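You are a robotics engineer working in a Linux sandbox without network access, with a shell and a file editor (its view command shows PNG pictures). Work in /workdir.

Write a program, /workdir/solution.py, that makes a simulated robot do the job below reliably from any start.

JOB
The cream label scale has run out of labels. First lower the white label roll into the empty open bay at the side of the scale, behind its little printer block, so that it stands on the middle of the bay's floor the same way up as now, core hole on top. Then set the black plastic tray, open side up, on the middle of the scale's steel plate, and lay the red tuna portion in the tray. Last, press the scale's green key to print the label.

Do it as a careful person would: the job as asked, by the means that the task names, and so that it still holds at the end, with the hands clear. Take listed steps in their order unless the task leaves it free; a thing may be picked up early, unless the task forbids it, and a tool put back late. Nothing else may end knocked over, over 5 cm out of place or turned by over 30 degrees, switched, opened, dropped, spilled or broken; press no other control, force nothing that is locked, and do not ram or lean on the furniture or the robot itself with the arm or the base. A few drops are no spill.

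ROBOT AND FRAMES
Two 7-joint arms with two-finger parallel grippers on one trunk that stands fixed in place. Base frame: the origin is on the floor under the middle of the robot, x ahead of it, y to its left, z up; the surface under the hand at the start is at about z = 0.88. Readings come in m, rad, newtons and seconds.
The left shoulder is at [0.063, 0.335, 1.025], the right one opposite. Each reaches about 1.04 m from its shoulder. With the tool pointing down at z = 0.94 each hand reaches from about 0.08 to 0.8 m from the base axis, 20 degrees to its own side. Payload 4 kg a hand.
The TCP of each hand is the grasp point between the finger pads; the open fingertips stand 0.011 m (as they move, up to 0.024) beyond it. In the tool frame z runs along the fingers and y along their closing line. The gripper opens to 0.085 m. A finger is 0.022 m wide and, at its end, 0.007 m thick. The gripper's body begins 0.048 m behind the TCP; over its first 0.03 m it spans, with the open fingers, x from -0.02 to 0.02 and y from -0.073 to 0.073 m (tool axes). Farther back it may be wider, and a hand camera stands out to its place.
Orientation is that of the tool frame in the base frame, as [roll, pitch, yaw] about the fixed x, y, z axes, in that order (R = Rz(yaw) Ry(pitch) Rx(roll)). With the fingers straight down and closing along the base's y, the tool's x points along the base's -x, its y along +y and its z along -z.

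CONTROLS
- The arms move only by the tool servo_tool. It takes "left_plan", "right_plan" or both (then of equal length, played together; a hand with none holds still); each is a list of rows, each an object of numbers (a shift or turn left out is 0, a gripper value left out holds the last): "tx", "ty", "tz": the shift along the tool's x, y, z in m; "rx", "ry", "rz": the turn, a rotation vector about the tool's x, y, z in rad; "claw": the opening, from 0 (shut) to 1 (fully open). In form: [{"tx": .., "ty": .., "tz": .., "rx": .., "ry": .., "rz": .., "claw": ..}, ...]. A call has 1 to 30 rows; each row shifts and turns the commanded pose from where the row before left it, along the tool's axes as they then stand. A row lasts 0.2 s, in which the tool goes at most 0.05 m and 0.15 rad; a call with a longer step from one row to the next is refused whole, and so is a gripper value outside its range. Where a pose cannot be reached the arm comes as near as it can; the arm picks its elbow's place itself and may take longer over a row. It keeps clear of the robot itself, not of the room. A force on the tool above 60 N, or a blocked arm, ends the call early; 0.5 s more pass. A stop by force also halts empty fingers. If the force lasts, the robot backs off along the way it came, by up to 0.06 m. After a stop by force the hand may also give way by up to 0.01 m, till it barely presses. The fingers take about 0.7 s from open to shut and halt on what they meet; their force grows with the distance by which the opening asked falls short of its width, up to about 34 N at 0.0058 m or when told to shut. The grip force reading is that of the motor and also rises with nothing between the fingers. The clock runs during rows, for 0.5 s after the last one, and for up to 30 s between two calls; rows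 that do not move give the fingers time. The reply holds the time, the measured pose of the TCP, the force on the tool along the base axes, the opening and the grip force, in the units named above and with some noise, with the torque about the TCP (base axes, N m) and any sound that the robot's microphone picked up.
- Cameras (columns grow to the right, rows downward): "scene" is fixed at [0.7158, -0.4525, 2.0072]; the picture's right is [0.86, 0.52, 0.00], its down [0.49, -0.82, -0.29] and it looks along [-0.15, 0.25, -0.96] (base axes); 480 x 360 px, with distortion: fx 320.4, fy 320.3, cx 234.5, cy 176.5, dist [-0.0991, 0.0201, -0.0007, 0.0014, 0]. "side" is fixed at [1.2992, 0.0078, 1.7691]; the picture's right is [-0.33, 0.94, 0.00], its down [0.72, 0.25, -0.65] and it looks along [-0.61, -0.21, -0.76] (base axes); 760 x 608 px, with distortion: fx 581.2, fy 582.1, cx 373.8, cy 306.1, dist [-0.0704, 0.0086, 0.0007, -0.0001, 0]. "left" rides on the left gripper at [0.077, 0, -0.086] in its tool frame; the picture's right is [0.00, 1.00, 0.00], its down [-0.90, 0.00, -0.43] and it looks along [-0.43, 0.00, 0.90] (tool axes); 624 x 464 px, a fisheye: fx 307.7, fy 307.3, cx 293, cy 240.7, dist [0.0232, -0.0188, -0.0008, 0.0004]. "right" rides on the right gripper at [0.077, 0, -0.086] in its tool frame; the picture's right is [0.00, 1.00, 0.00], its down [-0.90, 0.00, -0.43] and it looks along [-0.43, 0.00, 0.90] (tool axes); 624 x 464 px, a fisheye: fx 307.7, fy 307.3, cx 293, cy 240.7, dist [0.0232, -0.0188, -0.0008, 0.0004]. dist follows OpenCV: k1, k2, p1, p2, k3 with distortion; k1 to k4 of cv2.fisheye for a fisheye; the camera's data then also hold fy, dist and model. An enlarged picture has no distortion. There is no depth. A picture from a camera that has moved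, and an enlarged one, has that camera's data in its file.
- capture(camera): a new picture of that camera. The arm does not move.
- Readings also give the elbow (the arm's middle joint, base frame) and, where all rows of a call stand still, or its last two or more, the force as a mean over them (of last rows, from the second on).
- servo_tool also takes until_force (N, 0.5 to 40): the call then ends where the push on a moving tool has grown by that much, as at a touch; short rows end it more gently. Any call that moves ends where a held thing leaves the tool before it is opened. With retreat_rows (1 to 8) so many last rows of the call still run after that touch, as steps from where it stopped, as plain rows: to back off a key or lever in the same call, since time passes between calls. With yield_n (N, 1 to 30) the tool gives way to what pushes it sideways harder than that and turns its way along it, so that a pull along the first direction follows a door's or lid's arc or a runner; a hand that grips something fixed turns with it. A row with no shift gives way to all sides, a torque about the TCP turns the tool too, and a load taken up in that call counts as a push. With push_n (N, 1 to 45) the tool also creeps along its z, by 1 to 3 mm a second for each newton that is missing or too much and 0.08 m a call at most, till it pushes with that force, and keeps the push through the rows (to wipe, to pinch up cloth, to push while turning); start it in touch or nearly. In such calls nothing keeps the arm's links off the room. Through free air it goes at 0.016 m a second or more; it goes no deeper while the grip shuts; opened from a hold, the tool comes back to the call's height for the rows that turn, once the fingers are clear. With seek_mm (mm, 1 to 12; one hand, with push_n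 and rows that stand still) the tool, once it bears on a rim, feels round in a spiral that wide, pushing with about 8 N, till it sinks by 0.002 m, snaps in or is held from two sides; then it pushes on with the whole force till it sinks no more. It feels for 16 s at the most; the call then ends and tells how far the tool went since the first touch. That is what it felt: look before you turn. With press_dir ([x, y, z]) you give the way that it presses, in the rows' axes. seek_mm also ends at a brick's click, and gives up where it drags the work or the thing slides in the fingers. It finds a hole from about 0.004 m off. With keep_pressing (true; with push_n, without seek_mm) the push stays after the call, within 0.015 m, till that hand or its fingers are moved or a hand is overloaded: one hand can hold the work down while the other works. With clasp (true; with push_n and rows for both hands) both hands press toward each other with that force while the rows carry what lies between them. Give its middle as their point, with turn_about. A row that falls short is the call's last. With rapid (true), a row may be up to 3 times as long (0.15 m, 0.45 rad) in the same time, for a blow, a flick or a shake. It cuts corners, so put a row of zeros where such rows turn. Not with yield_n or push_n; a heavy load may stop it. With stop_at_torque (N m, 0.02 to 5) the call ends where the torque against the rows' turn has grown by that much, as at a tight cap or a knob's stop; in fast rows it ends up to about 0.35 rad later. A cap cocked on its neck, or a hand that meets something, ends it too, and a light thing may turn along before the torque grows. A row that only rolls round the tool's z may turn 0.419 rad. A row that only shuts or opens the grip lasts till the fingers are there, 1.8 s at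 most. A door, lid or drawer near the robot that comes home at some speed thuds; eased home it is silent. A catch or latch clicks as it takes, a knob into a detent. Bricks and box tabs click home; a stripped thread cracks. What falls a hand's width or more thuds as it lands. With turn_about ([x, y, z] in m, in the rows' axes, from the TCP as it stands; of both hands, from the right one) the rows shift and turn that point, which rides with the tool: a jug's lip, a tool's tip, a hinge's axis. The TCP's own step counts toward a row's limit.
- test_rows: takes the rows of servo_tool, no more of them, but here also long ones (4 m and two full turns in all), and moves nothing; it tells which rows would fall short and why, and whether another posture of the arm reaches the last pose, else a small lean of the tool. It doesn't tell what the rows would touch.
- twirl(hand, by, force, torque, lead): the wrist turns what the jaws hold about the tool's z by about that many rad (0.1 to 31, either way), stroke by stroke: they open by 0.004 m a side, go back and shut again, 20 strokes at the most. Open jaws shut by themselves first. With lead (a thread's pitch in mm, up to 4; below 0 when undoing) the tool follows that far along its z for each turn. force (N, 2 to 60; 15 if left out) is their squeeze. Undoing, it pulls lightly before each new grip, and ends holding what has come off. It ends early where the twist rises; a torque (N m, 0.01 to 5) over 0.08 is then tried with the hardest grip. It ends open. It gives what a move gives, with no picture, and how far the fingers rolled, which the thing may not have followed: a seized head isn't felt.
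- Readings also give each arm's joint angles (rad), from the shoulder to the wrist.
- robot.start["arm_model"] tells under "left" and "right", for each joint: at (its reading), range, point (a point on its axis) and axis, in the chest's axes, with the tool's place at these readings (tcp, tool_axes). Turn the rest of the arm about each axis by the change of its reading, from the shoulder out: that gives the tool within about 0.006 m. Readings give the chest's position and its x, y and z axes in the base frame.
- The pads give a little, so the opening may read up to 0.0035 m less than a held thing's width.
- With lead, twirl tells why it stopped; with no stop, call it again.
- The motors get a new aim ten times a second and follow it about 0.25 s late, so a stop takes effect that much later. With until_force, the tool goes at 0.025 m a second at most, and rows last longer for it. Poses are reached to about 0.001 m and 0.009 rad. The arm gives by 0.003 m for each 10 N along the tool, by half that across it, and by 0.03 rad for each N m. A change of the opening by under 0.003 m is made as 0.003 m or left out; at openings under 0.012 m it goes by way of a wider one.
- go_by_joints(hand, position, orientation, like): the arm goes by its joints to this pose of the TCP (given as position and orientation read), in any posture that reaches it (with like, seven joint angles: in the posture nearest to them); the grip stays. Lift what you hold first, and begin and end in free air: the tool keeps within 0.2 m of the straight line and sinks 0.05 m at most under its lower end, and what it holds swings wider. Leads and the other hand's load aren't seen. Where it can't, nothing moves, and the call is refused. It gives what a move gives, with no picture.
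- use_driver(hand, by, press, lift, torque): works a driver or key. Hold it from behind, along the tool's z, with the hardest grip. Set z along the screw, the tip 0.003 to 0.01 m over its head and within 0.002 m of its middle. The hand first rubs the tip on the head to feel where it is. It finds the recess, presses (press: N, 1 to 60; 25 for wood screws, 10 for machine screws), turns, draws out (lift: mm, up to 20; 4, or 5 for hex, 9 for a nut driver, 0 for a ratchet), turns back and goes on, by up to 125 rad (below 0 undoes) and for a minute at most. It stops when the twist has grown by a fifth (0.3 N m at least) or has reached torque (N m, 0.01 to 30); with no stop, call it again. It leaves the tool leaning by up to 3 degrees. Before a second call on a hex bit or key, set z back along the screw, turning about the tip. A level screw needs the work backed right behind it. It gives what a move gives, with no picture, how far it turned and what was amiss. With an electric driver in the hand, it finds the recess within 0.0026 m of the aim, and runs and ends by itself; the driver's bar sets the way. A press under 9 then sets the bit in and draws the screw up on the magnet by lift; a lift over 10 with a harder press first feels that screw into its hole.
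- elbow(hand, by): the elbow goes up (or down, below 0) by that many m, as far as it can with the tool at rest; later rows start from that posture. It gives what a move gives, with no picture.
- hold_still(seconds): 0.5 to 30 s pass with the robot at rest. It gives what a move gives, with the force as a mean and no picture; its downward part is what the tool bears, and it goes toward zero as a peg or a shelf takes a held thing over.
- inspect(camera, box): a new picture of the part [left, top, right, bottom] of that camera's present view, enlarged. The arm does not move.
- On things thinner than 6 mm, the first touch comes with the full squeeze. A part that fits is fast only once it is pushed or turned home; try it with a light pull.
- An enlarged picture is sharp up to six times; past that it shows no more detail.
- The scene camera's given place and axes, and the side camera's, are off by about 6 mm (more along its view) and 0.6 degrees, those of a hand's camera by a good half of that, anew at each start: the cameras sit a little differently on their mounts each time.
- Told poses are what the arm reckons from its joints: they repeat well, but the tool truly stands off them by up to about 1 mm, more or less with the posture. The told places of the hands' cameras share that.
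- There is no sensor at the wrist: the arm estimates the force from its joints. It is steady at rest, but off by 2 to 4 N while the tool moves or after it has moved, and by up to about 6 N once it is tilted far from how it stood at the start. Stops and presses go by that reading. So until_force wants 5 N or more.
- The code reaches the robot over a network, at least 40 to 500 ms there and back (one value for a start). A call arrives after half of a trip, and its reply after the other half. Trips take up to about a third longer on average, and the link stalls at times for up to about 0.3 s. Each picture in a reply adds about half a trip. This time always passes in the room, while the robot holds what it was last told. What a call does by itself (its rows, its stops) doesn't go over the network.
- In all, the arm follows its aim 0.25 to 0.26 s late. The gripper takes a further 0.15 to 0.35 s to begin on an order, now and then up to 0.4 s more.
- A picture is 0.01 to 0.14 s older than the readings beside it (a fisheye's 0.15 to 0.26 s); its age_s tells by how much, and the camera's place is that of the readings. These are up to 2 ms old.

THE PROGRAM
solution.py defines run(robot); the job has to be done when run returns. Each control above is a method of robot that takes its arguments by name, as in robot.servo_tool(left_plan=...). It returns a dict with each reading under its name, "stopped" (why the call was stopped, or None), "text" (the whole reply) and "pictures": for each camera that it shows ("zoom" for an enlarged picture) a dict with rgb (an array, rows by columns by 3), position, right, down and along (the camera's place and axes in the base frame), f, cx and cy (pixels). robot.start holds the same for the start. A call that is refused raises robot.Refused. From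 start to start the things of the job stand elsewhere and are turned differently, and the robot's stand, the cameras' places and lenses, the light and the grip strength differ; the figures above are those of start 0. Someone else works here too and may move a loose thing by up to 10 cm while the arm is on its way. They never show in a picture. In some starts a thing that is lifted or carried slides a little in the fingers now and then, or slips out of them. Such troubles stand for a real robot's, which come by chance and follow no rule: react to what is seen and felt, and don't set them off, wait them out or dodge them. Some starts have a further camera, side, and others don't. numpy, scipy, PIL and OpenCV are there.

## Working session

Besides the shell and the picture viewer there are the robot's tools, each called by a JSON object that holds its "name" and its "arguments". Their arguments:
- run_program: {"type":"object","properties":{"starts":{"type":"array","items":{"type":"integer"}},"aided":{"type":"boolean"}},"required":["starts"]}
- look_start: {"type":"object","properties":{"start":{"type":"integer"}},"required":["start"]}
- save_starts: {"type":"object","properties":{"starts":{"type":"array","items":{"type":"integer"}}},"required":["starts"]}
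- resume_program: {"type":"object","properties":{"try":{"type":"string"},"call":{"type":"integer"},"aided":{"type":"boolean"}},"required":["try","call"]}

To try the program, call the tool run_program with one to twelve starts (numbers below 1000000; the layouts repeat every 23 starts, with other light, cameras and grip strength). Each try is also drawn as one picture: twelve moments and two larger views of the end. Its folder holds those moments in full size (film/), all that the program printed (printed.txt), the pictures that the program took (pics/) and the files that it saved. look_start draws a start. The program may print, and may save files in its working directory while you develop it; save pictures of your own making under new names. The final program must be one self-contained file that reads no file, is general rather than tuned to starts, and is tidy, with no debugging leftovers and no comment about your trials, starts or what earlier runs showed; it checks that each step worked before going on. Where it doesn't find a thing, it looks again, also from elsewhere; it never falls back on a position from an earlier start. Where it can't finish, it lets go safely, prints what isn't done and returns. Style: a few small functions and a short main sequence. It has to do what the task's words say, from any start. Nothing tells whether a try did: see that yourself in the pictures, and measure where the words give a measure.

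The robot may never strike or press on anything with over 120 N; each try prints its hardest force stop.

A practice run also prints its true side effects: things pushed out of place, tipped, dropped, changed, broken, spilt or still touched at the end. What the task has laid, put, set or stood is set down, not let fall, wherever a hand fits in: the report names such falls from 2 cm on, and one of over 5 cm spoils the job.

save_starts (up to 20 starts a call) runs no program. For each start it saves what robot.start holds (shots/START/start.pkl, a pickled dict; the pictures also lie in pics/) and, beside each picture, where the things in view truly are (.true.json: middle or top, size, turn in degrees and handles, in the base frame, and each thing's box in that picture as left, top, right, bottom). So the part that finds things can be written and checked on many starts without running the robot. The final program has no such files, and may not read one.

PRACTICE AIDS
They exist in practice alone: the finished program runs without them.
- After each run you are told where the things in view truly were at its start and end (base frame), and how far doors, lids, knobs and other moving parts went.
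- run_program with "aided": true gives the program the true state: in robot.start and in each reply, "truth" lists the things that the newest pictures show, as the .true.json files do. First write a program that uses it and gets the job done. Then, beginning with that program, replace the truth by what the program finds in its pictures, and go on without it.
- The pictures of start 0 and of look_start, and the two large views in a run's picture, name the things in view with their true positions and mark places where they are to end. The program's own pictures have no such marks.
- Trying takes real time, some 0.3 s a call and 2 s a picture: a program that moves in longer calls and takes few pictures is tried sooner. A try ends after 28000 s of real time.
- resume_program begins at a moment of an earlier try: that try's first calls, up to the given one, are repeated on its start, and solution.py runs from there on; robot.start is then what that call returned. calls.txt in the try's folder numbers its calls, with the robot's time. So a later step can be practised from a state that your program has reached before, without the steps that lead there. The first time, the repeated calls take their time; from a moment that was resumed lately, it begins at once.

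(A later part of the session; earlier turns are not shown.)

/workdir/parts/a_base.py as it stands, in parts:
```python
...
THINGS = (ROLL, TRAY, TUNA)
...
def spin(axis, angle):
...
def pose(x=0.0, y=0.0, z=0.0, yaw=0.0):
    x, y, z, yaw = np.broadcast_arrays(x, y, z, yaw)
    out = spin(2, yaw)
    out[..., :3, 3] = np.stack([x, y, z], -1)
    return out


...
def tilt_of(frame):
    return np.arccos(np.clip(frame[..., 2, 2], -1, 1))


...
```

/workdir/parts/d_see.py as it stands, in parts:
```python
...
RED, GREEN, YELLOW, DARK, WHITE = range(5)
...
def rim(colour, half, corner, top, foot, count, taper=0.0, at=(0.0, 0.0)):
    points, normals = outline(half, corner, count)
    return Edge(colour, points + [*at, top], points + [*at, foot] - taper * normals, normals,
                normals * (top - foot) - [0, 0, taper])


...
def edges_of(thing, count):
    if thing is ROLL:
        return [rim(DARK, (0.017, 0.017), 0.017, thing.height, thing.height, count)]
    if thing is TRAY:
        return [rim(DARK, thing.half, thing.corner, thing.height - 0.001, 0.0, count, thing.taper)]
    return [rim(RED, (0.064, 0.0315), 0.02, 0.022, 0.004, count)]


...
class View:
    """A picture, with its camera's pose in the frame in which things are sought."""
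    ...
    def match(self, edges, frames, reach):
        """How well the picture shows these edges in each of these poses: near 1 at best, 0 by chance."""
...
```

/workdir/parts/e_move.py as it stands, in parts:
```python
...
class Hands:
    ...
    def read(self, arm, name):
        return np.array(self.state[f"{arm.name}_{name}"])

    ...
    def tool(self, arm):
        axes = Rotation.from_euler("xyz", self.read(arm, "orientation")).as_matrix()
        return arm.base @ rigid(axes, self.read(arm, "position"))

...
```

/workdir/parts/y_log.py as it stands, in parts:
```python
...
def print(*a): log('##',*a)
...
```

```bash
cd /workdir && cat parts/e_move.py parts/f_eyes.py parts/g_job.py
```

```text
# ---------------------------------------------------------------- moving

def rows_through(poses, step):
    """Servo rows that lead from the first pose through the others in steps no longer than step."""
    rows = []
    for a, b in zip(poses, poses[1:]):
        change = np.linalg.inv(a) @ b
        turn = Rotation.from_matrix(change[:3, :3]).as_rotvec()
        count = int(np.ceil(max(length(change[:3, 3]) / step, length(turn) / 0.09, 1e-6)))
        for k in range(count):
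            shift = Rotation.from_rotvec(-turn * k / count).apply(change[:3, 3] / count)
            rows.append(dict(zip(("tx", "ty", "tz", "rx", "ry", "rz"), map(float, [*shift, *turn / count]))))
    return rows


class Hands:
    """The robot's controls, its latest readings, and where the things were last seen."""

    def __init__(self, robot):
        self.robot, self.state, self.places, self.set_down = robot, dict(robot.start), {}, set()
        self.arms = [Arm(robot.start, name) for name in ("left", "right")]
        self.rng = np.random.default_rng(0)

    def call(self, control, **arguments):
        try:
            reply = getattr(self.robot, control)(**arguments)
        except self.robot.Refused as refusal:
            raise Retry(f"{control} was refused: {refusal}") from None
        self.state.update(reply)
        return reply

    def read(self, arm, name):
        return np.array(self.state[f"{arm.name}_{name}"])

    def joints(self, arm):
        return self.read(arm, "joint angles")

    def tool(self, arm):
        axes = Rotation.from_euler("xyz", self.read(arm, "orientation")).as_matrix()
        return arm.base @ rigid(axes, self.read(arm, "position"))

    def other(self, arm):
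        return self.arms[arm is self.arms[0]]

    def room(self, arm, handled=None, other_joints=None):
        other = self.other(arm)
        places = {thing: place for thing, place in self.places.items() if thing is not handled}
        return Room(places, other, self.joints(other) if other_joints is None else other_joints)

    def grip(self, arm, gap):
        self.call("servo_tool", **{arm.name + "_plan": [{"claw": float(np.clip(gap / 0.085, 0, 1))}, {}, {}]})
        return self.read(arm, "finger_gap"), self.read(arm, "grip_force")

    def servo(self, arm, poses, step=0.03, **options):
        """Move through these poses; tells why the move ended early, else None."""
        rows = rows_through([self.tool(arm), *poses], step)
        for k in range(0, len(rows), 29):
            stopped = self.call("servo_tool", **{arm.name + "_plan": rows[k:k + 29] + [{}]}, **options)["stopped"]
            if stopped:
                return stopped
        return "out of reach" if apart(self.tool(arm), poses[-1]) > 0.008 else None

    def move(self, arm, *poses):
        stopped = self.servo(arm, poses)
        if stopped:
            raise Retry(stopped)

    def feel(self, arm, goal, force, near=0.004):
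        """Creep toward goal till the hand is near it or meets something; tells how far it is left."""
        for _ in range(4):
            before = self.tool(arm)
            stopped = self.servo(arm, [goal], 0.005, until_force=force)
            if stopped and "left the tool" in stopped:
                raise Retry(stopped)
            if not stopped or apart(self.tool(arm), goal) < near or apart(self.tool(arm), before) < 0.003:
                break
        return apart(self.tool(arm), goal)

    def swing(self, arm, goal):
        """Go by the joints in pieces so short that the arm keeps to the way that was checked."""
        start = self.joints(arm)
        count = int(np.ceil((abs(goal - start) / [0.7, 0.5, 0.7, 0.6, 1.0, 0.7, 1.5]).max()))
        for joints in np.linspace(start, goal, count + 1)[1:]:
            tool = np.linalg.inv(arm.base) @ arm.chain(joints)[0]
            stopped = self.call("go_by_joints", hand=arm.name, position=tool[:3, 3].tolist(), like=joints.tolist(),
                                orientation=Rotation.from_matrix(tool[:3, :3]).as_euler("xyz").tolist())["stopped"]
            if stopped:
                raise Retry(stopped)

    def travel(self, arm, goal):
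        """Take the empty arm to a posture."""
        start = self.joints(arm)
        if abs(goal - start).max() < 0.15 and apart(*arm.chain(np.array([start, goal]))[0]) < 0.01:
            return
        room = self.room(arm)
        for _ in range(4):
            via = room.transit(arm, start, goal, 0.085, self.rng)
            if via is not None:
                self.swing(arm, via)
                return self.swing(arm, goal)
        raise Retry("no clear way for the arm")

    def park(self, *arms):
        for arm in arms:
            if self.read(arm, "finger_gap") < 0.08:
                self.grip(arm, 0.085)
            self.travel(arm, np.r_[arm.rest[:6], np.clip(self.joints(arm)[6], -2.2, 2.2)])

    def approach(self, arms, spot, offsets, gap=0.085, back=0.0):
        """Hover before a spot with the arm, direction and offset (the first is best) that suit; tells arm and aim."""
        yaws, tilts, picks = (a.ravel() for a in np.meshgrid(
            np.radians(range(0, 360, 20)), np.radians([0, 15, 30, 42]), range(len(offsets))))
        tools, options = pose(*spot) @ pointing(yaws, tilts) @ offsets[picks], []
        for arm in arms:
            joints, ease = self.room(arm).visit(arm, tools, gap, back)
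            worths = np.where(ease > 0.1, ease - 0.3 * tilts[:, None] - 0.1 * (picks[:, None] + abs(SWIVELS)), -9)
            k, swivel = np.unravel_index(worths.argmax(), worths.shape)
            options.append((worths.max(), arm, joints[k, swivel], tools[k]))
        value, arm, joints, tool = best_of(options)
        if value == -9:
            raise Retry("no hand gets there")
        self.travel(arm, joints)
        return arm, tool


# ---------------------------------------------------------------- looking

SEEN = 0.42     # the least score of a fit that is believed
LOOKOUTS = [(0.43, 0.0), (0.42, -0.3), (0.2, -0.48), (0.12, 0.0)]
STAND_BACK = pose([-0.02, -0.06, -0.1, -0.14], 0, [-0.14, -0.15, -0.18, -0.23])    # from what is looked at


class Eyes:
    """Finds the scale and the things, and keeps the places that the hands go by up to date."""

    def __init__(self, hands):
        self.hands, self.frames = hands, {}
        self.cameras = [name for name in ("scene", "side") if name in hands.robot.start["pictures"]]
        self.offsets = {arm: (0.0, np.eye(4)) for arm in hands.arms}

    def capture(self, camera):
        return self.hands.call("capture", camera=camera)["pictures"][camera]

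    def hand_view(self, arm):
        """A picture from the open hand, its camera's pose corrected by where the fingers appear."""
        self.hands.call("hold_still", seconds=0.5)
        tool = self.hands.tool(arm)
        view = View(self.capture(arm.name), np.linalg.inv(tool) @ arm.base)
        self.offsets[arm] = best_of([self.offsets[arm], hand_in(view, 0.0851)])
        view.camera = tool @ np.linalg.inv(self.offsets[arm][1]) @ view.camera
        return view

    def fixed_views(self):
        """Pictures from the fixed cameras, each placed by the keys that it sees, which cancels its error."""
        for camera in self.cameras:
            picture = self.capture(camera)
            if camera not in self.frames:
                score, scale = scale_in(View(picture, np.eye(4)))
                if score > SEEN:
                    self.frames[camera] = np.linalg.inv(scale)
            if camera in self.frames:
                yield View(picture, self.frames[camera])

    def find_scale(self):
        """Put the arms in the scale's frame: roughly by a fixed camera, then finely from over the keys."""
        hands, left = self.hands, self.hands.arms[0]
        view = next(self.fixed_views(), None)
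        if view is None:
            hands.move(left, pose(z=0.05) @ hands.tool(left))
            raise Retry("the scale's keys are not to be seen")
        for arm in hands.arms:
            arm.base = next(iter(self.frames.values()))
        for thing in THINGS:
            self.spot(view, thing)
        hands.approach([left], (*YELLOW_KEY, KEY_TOP), STAND_BACK)
        score, scale = scale_in(self.hand_view(left))
        if score < SEEN or apart(scale, np.eye(4)) > 0.06:
            raise Retry("the hand's camera does not see the keys where they should be")
        for arm in hands.arms:
            arm.base = np.linalg.inv(scale) @ arm.base

    def spot(self, view, thing, near=None, doubt=0.0):
        """Note where a view shows a thing, unless that is within doubt of its known place; False if unseen."""
        places, (arm, other) = self.hands.places, self.hands.arms
        supports = {TRAY: places[TRAY]} if thing is TUNA and TRAY in places else {}
        score, place = thing_in(view, thing, Room(supports, other, other.rest), near)
        if score < SEEN:
            return False
        known = places.get(thing, place)
        turn = wrap(yaw_of(known) - yaw_of(place))
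        place = place @ spin(2, turn if thing is ROLL else np.pi * np.round(turn / np.pi))
        unmoved = apart(place, known) < doubt and abs(wrap(yaw_of(known) - yaw_of(place))) < 10 * doubt
        places[thing] = known if unmoved else place
        return True

    def survey(self):
        """Find every thing: with the arms out of the way, or else from close above the counter."""
        hands, missing = self.hands, list(THINGS)
        hands.park(*hands.arms)
        for view in self.fixed_views():
            missing = [thing for thing in missing if not self.spot(view, thing, doubt=0.012)]
            if not missing:
                return
        for x, y in [hands.places[thing][:2, 3] for thing in missing if thing in hands.places] + LOOKOUTS:
            with suppress(Retry):
                arm, _ = hands.approach(hands.arms, (x, y, PLATE + 0.04), STAND_BACK)
                view = self.hand_view(arm)
                missing = [thing for thing in missing if not self.spot(view, thing)]
                hands.park(arm)
            if not missing:
                return
        raise Retry(f"the {missing[0].name} is not to be seen")

    def close_up(self, arm, thing):
        """The exact place of a thing that the hand hovers before."""
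        if not self.spot(self.hand_view(arm), thing, self.hands.places[thing]):
            raise Retry(f"the {thing.name} is not before the hand")
        return self.hands.places[thing]


# ---------------------------------------------------------------- the job

TUNA_GRIP = 0.0575      # firm enough to carry the tuna, too wide to crush it


def goals_of(thing, places):
    """The poses in which a thing may end, the best one first."""
    if thing is ROLL:
        return pose(0.2375, 0.014, BAY, np.radians(range(0, 360, 15)))
    yaws = np.radians([0, 180, 15, 195, -15, 165])
    return pose(0, 0, PLATE, yaws) if thing is TRAY else places[TRAY] @ pose(0, 0, TRAY_FLOOR, yaws)


def still_to_place(hands):
    """The things, in the job's order, that have not been set down in their places or have left them."""
    return [thing for thing in THINGS if thing not in hands.set_down
            or apart(hands.places[thing], goals_of(thing, hands.places)[0]) > thing.slack]


def close_on(hands, arm, thing):
    """Shut the fingers on a thing and tell whether they hold it."""
    gap, force = hands.grip(arm, TUNA_GRIP if thing is TUNA else 0.0)
    least, most = {ROLL: (0.074, 0.083), TRAY: (0.001, 0.012), TUNA: (TUNA_GRIP, 0.072)}[thing]
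    return least < gap < most and force > 4.5


def take(hands, eyes, leg, thing):
    """Aim the hand by its own camera and grip the thing; tells the path on which to carry it."""
    arm = leg.arm
    for back in (0.085, 0.05):
        place, room = eyes.close_up(arm, thing), hands.room(arm, thing)
        path, gaps = room.leg_path(thing, leg, place)
        if room.trace(arm, hands.joints(arm)[None], path[None], gaps)[0] < 0.08:
            raise Retry(f"the {thing.name} lies elsewhere than planned for")
        hands.move(arm, path[1] @ pose(z=-back))
    if gaps[0] < 0.085:
        hands.grip(arm, gaps[0])
    if hands.feel(arm, path[1], 7) > 0.007:
        raise Retry(f"the fingers met something above the {thing.name}")
    hands.set_down.discard(thing)
    if not close_on(hands, arm, thing):
        raise Retry(f"the {thing.name} is not in the grip")
    return path[2:-1]


def put(hands, arm, thing, path):
    """Carry the held thing along its path and lower it till it is borne."""
    for k in range(0, len(path) - 1, 6):
        hands.move(arm, *path[k:min(k + 6, len(path) - 1)])
    hands.feel(arm, pose(z=-0.003) @ path[-1], 6, near=0.007)
    hands.set_down.add(thing)


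def let_go(hands, arm, gap):
    hands.grip(arm, gap)
    hands.servo(arm, [hands.tool(arm) @ pose(z=-0.04)], 0.005, until_force=12)
    hands.servo(arm, [hands.tool(arm) @ pose(z=0.04 - HOVER)])
    hands.grip(arm, 0.085)


def bring(hands, eyes, thing):
    """Take a thing to its place, or to a spot from where it can be taken there, and see where it stands."""
    rooms = {arm: hands.room(arm, thing) for arm in hands.arms}
    leg = plan_leg(rooms, thing, hands.places[thing], goals_of(thing, hands.places))
    if leg is None:
        raise Retry(f"no way to handle the {thing.name} where it lies")
    hands.travel(leg.arm, leg.joints)
    gap = gap_for(thing, hands.places[thing])
    try:
        path = take(hands, eyes, leg, thing)
        gap = gap_for(thing, leg.end)
        put(hands, leg.arm, thing, path)
    finally:
        let_go(hands, leg.arm, gap)
    hands.places[thing] = leg.end
    eyes.close_up(leg.arm, thing)


def place_things(hands, eyes):
    """Bring the things to their places, in order, till a fresh look shows them all there."""
    for _ in range(30):
        try:
            eyes.survey()
            if not still_to_place(hands):
                return
            bring(hands, eyes, still_to_place(hands)[0])
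        except Retry as reason:
            print(f"Looking again: {reason}.")
    raise Stuck("too many attempts")


def press_key(hands):
    """Press the green key with the tips of the shut fingers till it clicks."""
    tips = pose([0.008], 0, -fingertip(0))
    arm, above = hands.approach(hands.arms, (*GREEN_KEY, KEY_TOP + 0.008), tips, 0.0, HOVER)
    hands.grip(arm, 0.0)
    hands.feel(arm, above, 8)
    for force in (10, 16, 24):
        hands.servo(arm, [pose(z=-0.017) @ above], 0.003, until_force=force)
        clicked = "click" in hands.state["text"]
        hands.servo(arm, [above])
        if clicked:
            break
    hands.servo(arm, [above @ pose(z=-HOVER)])
    if not clicked:
        raise Stuck("the green key did not click")


def persist(step, *arguments):
    """Do a step, and again if it does not work."""
    for _ in range(4):
        try:
            return step(*arguments)
        except Retry as reason:
            print(f"Trying again: {reason}.")
    raise Stuck("a step failed time after time")


def run(robot):
    hands = Hands(robot)
    eyes = Eyes(hands)
    try:
        persist(eyes.find_scale)
        place_things(hands, eyes)
        persist(press_key, hands)
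        print("Done: the roll, the tray and the tuna are in place and the green key has clicked.")
    except Stuck as reason:
        undone = [f"placing the {thing.name}" for thing in still_to_place(hands)] + ["printing the label"]
        print(f"Stopped: {reason}. Not done: {', '.join(undone)}.")
    if eyes.frames:
        with suppress(Retry):
            hands.park(*hands.arms)
```

```bash
cd /workdir && cat parts/y_log.py parts/z_see_log.py; ls; ls runs | tail -30
```

```text
# development logging
import builtins, time as _time
_LOG=open('log.txt','w')
def log(*a): builtins.print(*a,file=_LOG,flush=True)
def print(*a): log('##',*a)
np.set_printoptions(precision=3,suppress=True,linewidth=220)
_call=Hands.call
def _logged(self,control,**k):
    n=self.__dict__['ncall']=self.__dict__.get('ncall',0)+1
    h=k.get('hand') or ('left' if 'left_plan' in k else 'right' if 'right_plan' in k else None)
    arm=h and self.arms[h=='right']; pred=None
    if control=='servo_tool':
        T=self.tool(arm); pred=self.joints(arm)
        for r in k[h+'_plan']:
            T=T@rigid(Rotation.from_rotvec([r.get(x,0) for x in('rx','ry','rz')]).as_matrix(),[r.get(x,0) for x in('tx','ty','tz')]); pred=arm.follow(pred,T,2)
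    elif control=='go_by_joints': pred=np.array(k['like'])
    try: r=_call(self,control,**k)
    except Retry as e: log(n,control,'REFUSED',e); raise
    if arm:
        q=self.joints(arm); clear=Room({},self.other(arm),self.joints(self.other(arm)))
        c,rad,_=arm.balls(q,0.085); d=box_distance(c,FURNITURE+[DISPLAY])-rad
        extra=[l for l in r['text'].split('\n') if not l.startswith(('left_','right_','chest','time','stopped','stops so')) and 'joints allow' not in l and l.strip()]
        log(n,f"t={r['time']:.0f}",control[:5],h[0],len(k.get(h+'_plan',[])),k.get('until_force',''),self.tool(arm)[:3,3],'F',self.read(arm,'contact_force'),'gap',self.read(arm,'finger_gap'),self.read(arm,'grip_force'),'q',q.round(2),f'dq={abs(q-pred).max():.2f} arm_clear={d[rad>0.03].min():.3f}',(r['stopped'] or '')[:75],[e[:150] for e in extra] or '')
    else: log(n,control,k)
    return r
Hands.call=_logged
_plan=plan_leg
def plan_leg(rooms,thing,start,ends):
    t0=_time.time(); l=_plan(rooms,thing,start,ends)
    if l:
        P=start@l.pick
        log(f"PLAN {thing.name} from {start[:3,3]} {np.degrees(yaw_of(start)):.0f}: {l.arm.name} w={l.worth:.2f} tilt={np.degrees(np.arccos(-P[2,2])):.0f} az={np.degrees(yaw_of(P)):.0f} end={l.end[:3,3]} {np.degrees(yaw_of(l.end)):.0f} via={l.route} q={l.joints.round(1)} {_time.time()-t0:.1f}s")
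    return l

# development logging of the vision against the truth (aided runs only log it, never use it)
_NAMES={ROLL:'label roll',TRAY:'food tray',TUNA:'tuna portion'}
_H={}
_init=Eyes.__init__
def _i(self,hands): _H['h']=hands; _H['T']={t['name']:t for t in hands.state.get('truth',[])}; _init(self,hands)
Eyes.__init__=_i
def _true_scale():
    t=_H['T'].get('label scale plate'); return None if t is None else pose(*t['top'][:2],0,np.radians(t['yaw']))
def _err(A,B,sym=2*np.pi):
    return np.r_[(A[:3,3]-B[:3,3])*1000,np.degrees((yaw_of(A)-yaw_of(B)+sym/2)%sym-sym/2)].round(1)
import pickle as _pk
_DATA=[]
_thing_in=thing_in
def thing_in(view,thing,room,near=None):
    sc,P=_thing_in(view,thing,room,near); h=_H['h']; S=_true_scale(); extra=''; Q=None
    t={t['name']:t for t in h.state.get('truth',[])}.get(_NAMES[thing])
    if t and S is not None:
        B=h.arms[0].base if view.lens['model']=='fisheye' else np.linalg.inv(S)
        Q=B@pose(*t['centre'][:2],t['centre'][2]-thing.height/2,np.radians(t['yaw'])); extra=f"err {_err(P,Q,np.pi)[:3 if thing is ROLL else 4]} tilt {t['tilt']}"
    log(f"SEE {view.lens['model']} {thing.name} {sc:.2f} {P[:3,3]} {np.degrees(yaw_of(P)):.0f} {extra}")
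    _DATA.append(dict(call=h.ncall,thing=thing.name,camera=view.camera,near=near,score=sc,found=P,true=Q,truth=t,places={k.name:v for k,v in h.places.items()},base=h.arms[0].base))
    _pk.dump(_DATA,open('see.pkl','wb'))
    return sc,P
_find=Eyes.find_scale
def _f(self):
    _find(self); S=_true_scale()
    if S is not None:
        E=self.hands.arms[0].base@S
        log('SCALE err at key',_err(E@pose(*GREEN_KEY),pose(*GREEN_KEY)),'at bay',_err(E@pose(.2375,.014),pose(.2375,.014)))
Eyes.find_scale=_f
_hand_in=hand_in
def hand_in(view,gap):
    sc,F=_hand_in(view,gap); log(f'HAND {sc:.2f}',_err(F,np.eye(4))); return sc,F
__pycache__
build.sh
dev.py
exp_f.py
exp_g.py
exp_jaw.py
exp_tuna.py
exp_tuna2.py
exp_tuna3.py
exp_tuna4.py
explore_head.py
fptest.py
heldtest.py
kin.py
looktest.py
padlook.py
parts
pics
plantest.py
replay.py
runs
seetest.py
seetest2.py
seetest3.py
seetest4.py
shots
showtr.py
solution.py
start0
survey.pkl
truth.py
tune.py
view
015_start9
016_start32
016_start9
017_start3
017_start32
017_start55
017_start9
018_start2
018_start3
018_start4
018_start55
018_start6
018_start7
018_start8
018_start9
019_start0
019_start1
019_start2
019_start9
020_start0
020_start1
020_start2
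020_start3
020_start6
021_start0
021_start2
021_start3
021_start49
021_start6
021_start72
```

```bash
cd /workdir && cat heldtest.py replay.py; ls runs/021_start0 runs/021_start3
```

```text
from seetest import *
import pickle,glob
BY={t.name:t for t in THINGS}
rows={};ims=[]
for f in sorted(glob.glob('runs/*/held.pkl')):
    for h in pickle.load(open(f,'rb')):
        th=BY[h['thing']]; tool=h['tool']; v=View(h['pic'],np.linalg.inv(tool)@h['base']); v.camera=tool@np.linalg.inv(h['offset'])@v.camera
        sc,P=held_in(v,th,tool,h['hold']); t=h['truth']; c=(h['base']@[*t['centre'],1])[:3]
        N=tool@np.linalg.inv(h['hold']); mid=lambda F:(F@[0,0,th.height/2,1])[:3]
        e=(mid(P)-c)*1000; slid=(c-mid(N))*1000; te=np.degrees(tilt_of(P))-t['tilt']
        if h['tag']=='leg18' and len(ims)<40: im=h['pic']['rgb'].copy(); m=np.isnan(v.colours[0]); im[m]=im[m]//2+[0,70,0]; draw(v,edges_of(th,64),P,im); ims.append(cv2.resize(im,None,fx=0.75,fy=0.75,interpolation=cv2.INTER_AREA))
        rows.setdefault(th.name,[]).append([sc,*e,te])
        if h['tag'] in('gripped','leg18') and th is not ROLL and (abs(e).max()>4 or abs(te)>4 or abs(slid).max()>7 or sc<0.3): print(f[5:-9],th.name,h['tag'],f'{sc:.2f} err',e,'slid',slid,f"tilt {np.degrees(tilt_of(P)):.0f}/{t['tilt']}")
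np.set_printoptions(precision=2)
for k,r in rows.items(): print(k,len(r),np.median(r,0),np.percentile(np.abs(r),80,axis=0))
save('held',tile(ims[1:10],3))
from seetest import *
from dev import loadpic
import pickle,glob,os
BY={t.name:t for t in THINGS}
def cases(run):
    calls=[int(l.split()[0]) for l in open(f'{run}/log.txt') if ' capture ' in l]
    files=[f for f in sorted(glob.glob(f'{run}/pics/*.png')) if '/000_' not in f]
    for d in pickle.load(open(f'{run}/see.pkl','rb')):
        f=[files[calls.index(d['call'])]]
        pic=loadpic(f[0]); v=View(pic,np.eye(4)); v.camera=d['camera']; d['view']=v; d['file']=f[0]; d['thing']=BY[d['thing']]
        yield d
def show(d,P=None,k=1):
    v=d['view']; im=cv2.resize(v.lens['rgb'],None,fx=k,fy=k,interpolation=cv2.INTER_CUBIC); draw(v,edges_of(d['thing'],64),d['found'] if P is None else P,im,k)
    cv2.putText(im,f"{d['file'][5:]} {d['score']:.2f}",(5,15),0,0.5,(0,255,0),1); return im
if __name__=='__main__':
    run=sys.argv[1]; names=sys.argv[2].split(',')
    save('fits',tile([show(d) for d in cases(run) if d['thing'].name in names and d['view'].lens['model']=='fisheye'][:9],3))
runs/021_start0:
calls.txt
film
film.png
held.pkl
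log.txt
pics
printed.txt
see.pkl
solution.py

runs/021_start3:
calls.txt
film
film.png
held.pkl
log.txt
pics
printed.txt
see.pkl
solution.py
```

```bash
cd /workdir && python - <<'EOF'
import re
p='parts/d_see.py'; s=open(p).read()
s=s.replace("rim(DARK, (0.017, 0.017), 0.017, thing.height, thing.height, count)","rim(DARK, (0.018, 0.018), 0.018, thing.height, thing.height, count)")
s=s.replace("rim(DARK, thing.half, thing.corner, thing.height - 0.001, 0.0, count, thing.taper)","rim(DARK, (0.101, 0.076), 0.028, 0.044, 0.0, count, 0.014)")
open(p,'w').write(s)
EOF
head -20 seetest.py
cat > heldtest2.py <<'EOF'
from seetest import *
import pickle,glob,time
BY={t.name:t for t in THINGS}
def slid_in(view,thing,tool,hold,reach):
    slides,swings=np.meshgrid(np.arange(0,0.045,0.001),np.radians(range(-24,25,2)))
    guesses=pose(z=-slides.ravel())@tool@spin(1,swings.ravel())@np.linalg.inv(hold)
    e=edges_of(thing,64)
    sc=sum(view.match(e,guesses,r) for r in reach)/len(reach)-0.2*abs(swings.ravel())
    return sc.max(),guesses[sc.argmax()],slides.ravel()[sc.argmax()],np.degrees(swings.ravel()[sc.argmax()])
rows={}
for f in sorted(glob.glob('runs/*/held.pkl')):
    for h in pickle.load(open(f,'rb')):
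        th=BY[h['thing']]; tool=h['tool']; v=View(h['pic'],np.linalg.inv(tool)@h['base']); v.camera=tool@np.linalg.inv(h['offset'])@v.camera
        t0=time.time(); sc,P,sl,sw=slid_in(v,th,tool,h['hold'],(0.002,0.005)); dt=time.time()-t0
        t=h['truth']; c=(h['base']@[*t['centre'],1])[:3]
        N=tool@np.linalg.inv(h['hold']); mid=lambda F:(F@[0,0,th.height/2,1])[:3]
        e=(mid(P)-c)*1000; slid=(c-mid(N))*1000; te=np.degrees(tilt_of(P))-t['tilt']
        rows.setdefault(th.name,[]).append([sc,*e,te])
        if (abs(e[2])>3 or abs(te)>4 or abs(slid).max()>7 or sc<0.3) and h['tag'] in('gripped','leg18','leg6'): print(f[9:-9],th.name[:5],h['tag'],f'{sc:.2f} err',e.round(),'true',slid.round(),f"est {sl*1000:.0f} tilt {sw:.0f}/{t['tilt']}")
np.set_printoptions(precision=2)
for k,r in rows.items(): print(k,len(r),np.median(r,0),np.percentile(np.abs(r),80,axis=0),np.abs(r).max(0))
print(dt)
EOF
python heldtest2.py
```

```text
import sys,time
from dev import truth,start,save,tile
src=''.join(open(f'/workdir/parts/{p}.py').read() for p in('a_base','b_arm','c_plan','d_see'))
exec(src)
np.set_printoptions(precision=1,suppress=True,linewidth=200)
NAMES={ROLL:'label roll',TRAY:'food tray',TUNA:'tuna portion'}
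def true_scale(T):
    t=T['label scale plate']; return pose(*t['top'][:2],0,np.radians(t['yaw']))
def true_thing(T,th):
    t=T[NAMES[th]]; return np.linalg.inv(true_scale(T))@pose(*t['centre'][:2],t['centre'][2]-th.height/2,np.radians(t['yaw']))
def err(A,B,sym=2*np.pi):
    d=(yaw_of(A)-yaw_of(B)+sym/2)%sym-sym/2
    return np.r_[(A[:3,3]-B[:3,3])*1000,np.degrees(d)]
def draw(view,edges,frame,im,k=1,col=(0,255,255)):
    eye=(np.linalg.inv(frame)@view.camera)[:3,3]
    for c,tops,feet,n,faces in edges:
        p=np.where(((eye-tops)*faces).sum(-1,keepdims=True)>0,feet,tops)
        for v,u in view.pixels(moved(frame,p)).T:
            cv2.circle(im,(int(round(((u+.5)*k-.5)*16)),int(round(((v+.5)*k-.5)*16))),14,col,-1,cv2.LINE_AA,4)
if __name__=='__main__':
start0 label leg6 0.78 err [-15.  14.   2.] true [ 14. -13. -21.] est 19 tilt 8/34
start0 label leg18 0.51 err [-24.  23. -31.] true [ 21. -20.  -7.] est 39 tilt 22/69
start2 tray leg6 0.46 err [ 1.  1. -3.] true [-1. -1.  1.] est 2 tilt 0/0
start2 tuna gripped 0.66 err [-0. -1. -4.] true [ 0.  1. -0.] est 4 tilt 0/1
start2 tuna leg6 0.58 err [-2. -1. -3.] true [  2.   3. -10.] est 13 tilt -10/19
start2 tuna leg18 0.61 err [-2. -0. -3.] true [  2.   2. -12.] est 15 tilt -8/19
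start2 tuna gripped 0.60 err [ -1.  -2. -10.] true [ 1.  0. -0.] est 11 tilt 10/0
start2 tuna leg6 0.60 err [ -2.  -1. -10.] true [ 1. -0. -0.] est 11 tilt 12/1
start2 tuna leg18 0.60 err [-3.  0. -9.] true [ 1. -0.  0.] est 10 tilt 12/1
start3 tray leg18 0.39 err [ 2. -2.  3.] true [ -3.   2. -10.] est 7 tilt 2/3
start3 tuna gripped 0.58 err [-1. -0. -6.] true [ 1. -1.  0.] est 7 tilt 10/0
start3 tuna leg6 0.59 err [ 0.  1. -5.] true [-2. -2. -2.] est 8 tilt 10/4
start3 tuna leg18 0.54 err [ 0.  2. -4.] true [-2. -2. -6.] est 11 tilt 8/11
start49 label leg6 0.71 err [-10.  11. -10.] true [  8.  -8. -25.] est 36 tilt -16/0
start49 tray gripped 0.45 err [ 0. -0. -4.] true [-0.  0.  2.] est 2 tilt 0/1
start49 tuna gripped 0.55 err [ -1.  -4. -11.] true [ 1.  2. -2.] est 14 tilt 12/0
start49 tuna leg6 0.57 err [ -4.  -2. -11.] true [ 2.  0. -2.] est 14 tilt 12/0
start49 tuna leg18 0.57 err [ -4.  -0. -11.] true [ 1.  0. -2.] est 14 tilt 14/0
start6 tuna gripped 0.34 err [-0. -1. -7.] true [-0. -3. -3.] est 12 tilt 18/1
start6 tray gripped 0.37 err [-6. -2. -3.] true [6. 2. 1.] est 2 tilt 0/0
start6 tray leg18 0.40 err [-6. -2. -3.] true [6. 2. 1.] est 2 tilt 0/0
start72 label leg6 0.81 err [4. 4. 6.] true [ -4.  -4. -25.] est 19 tilt 0/0
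start72 label leg18 -0.04 err [-15. -16. -37.] true [15. 16. -6.] est 43 tilt 0/73
label roll 43 [ 0.77 -0.71  0.32  0.11  0.29] [ 0.78 11.8  11.52 10.21 12.57] [  0.81 123.42  28.17  62.9   72.27]
tray 42 [ 0.41 -0.74 -1.1  -1.97  0.1 ] [0.45 5.72 2.33 3.04 0.97] [0.49 6.53 3.75 4.85 2.42]
tuna 26 [ 0.58 -1.77 -0.36 -8.02  9.4 ] [ 0.6   2.79  1.51 10.51 11.98] [ 0.66  3.82 25.71 22.13 16.98]
0.02655029296875
```

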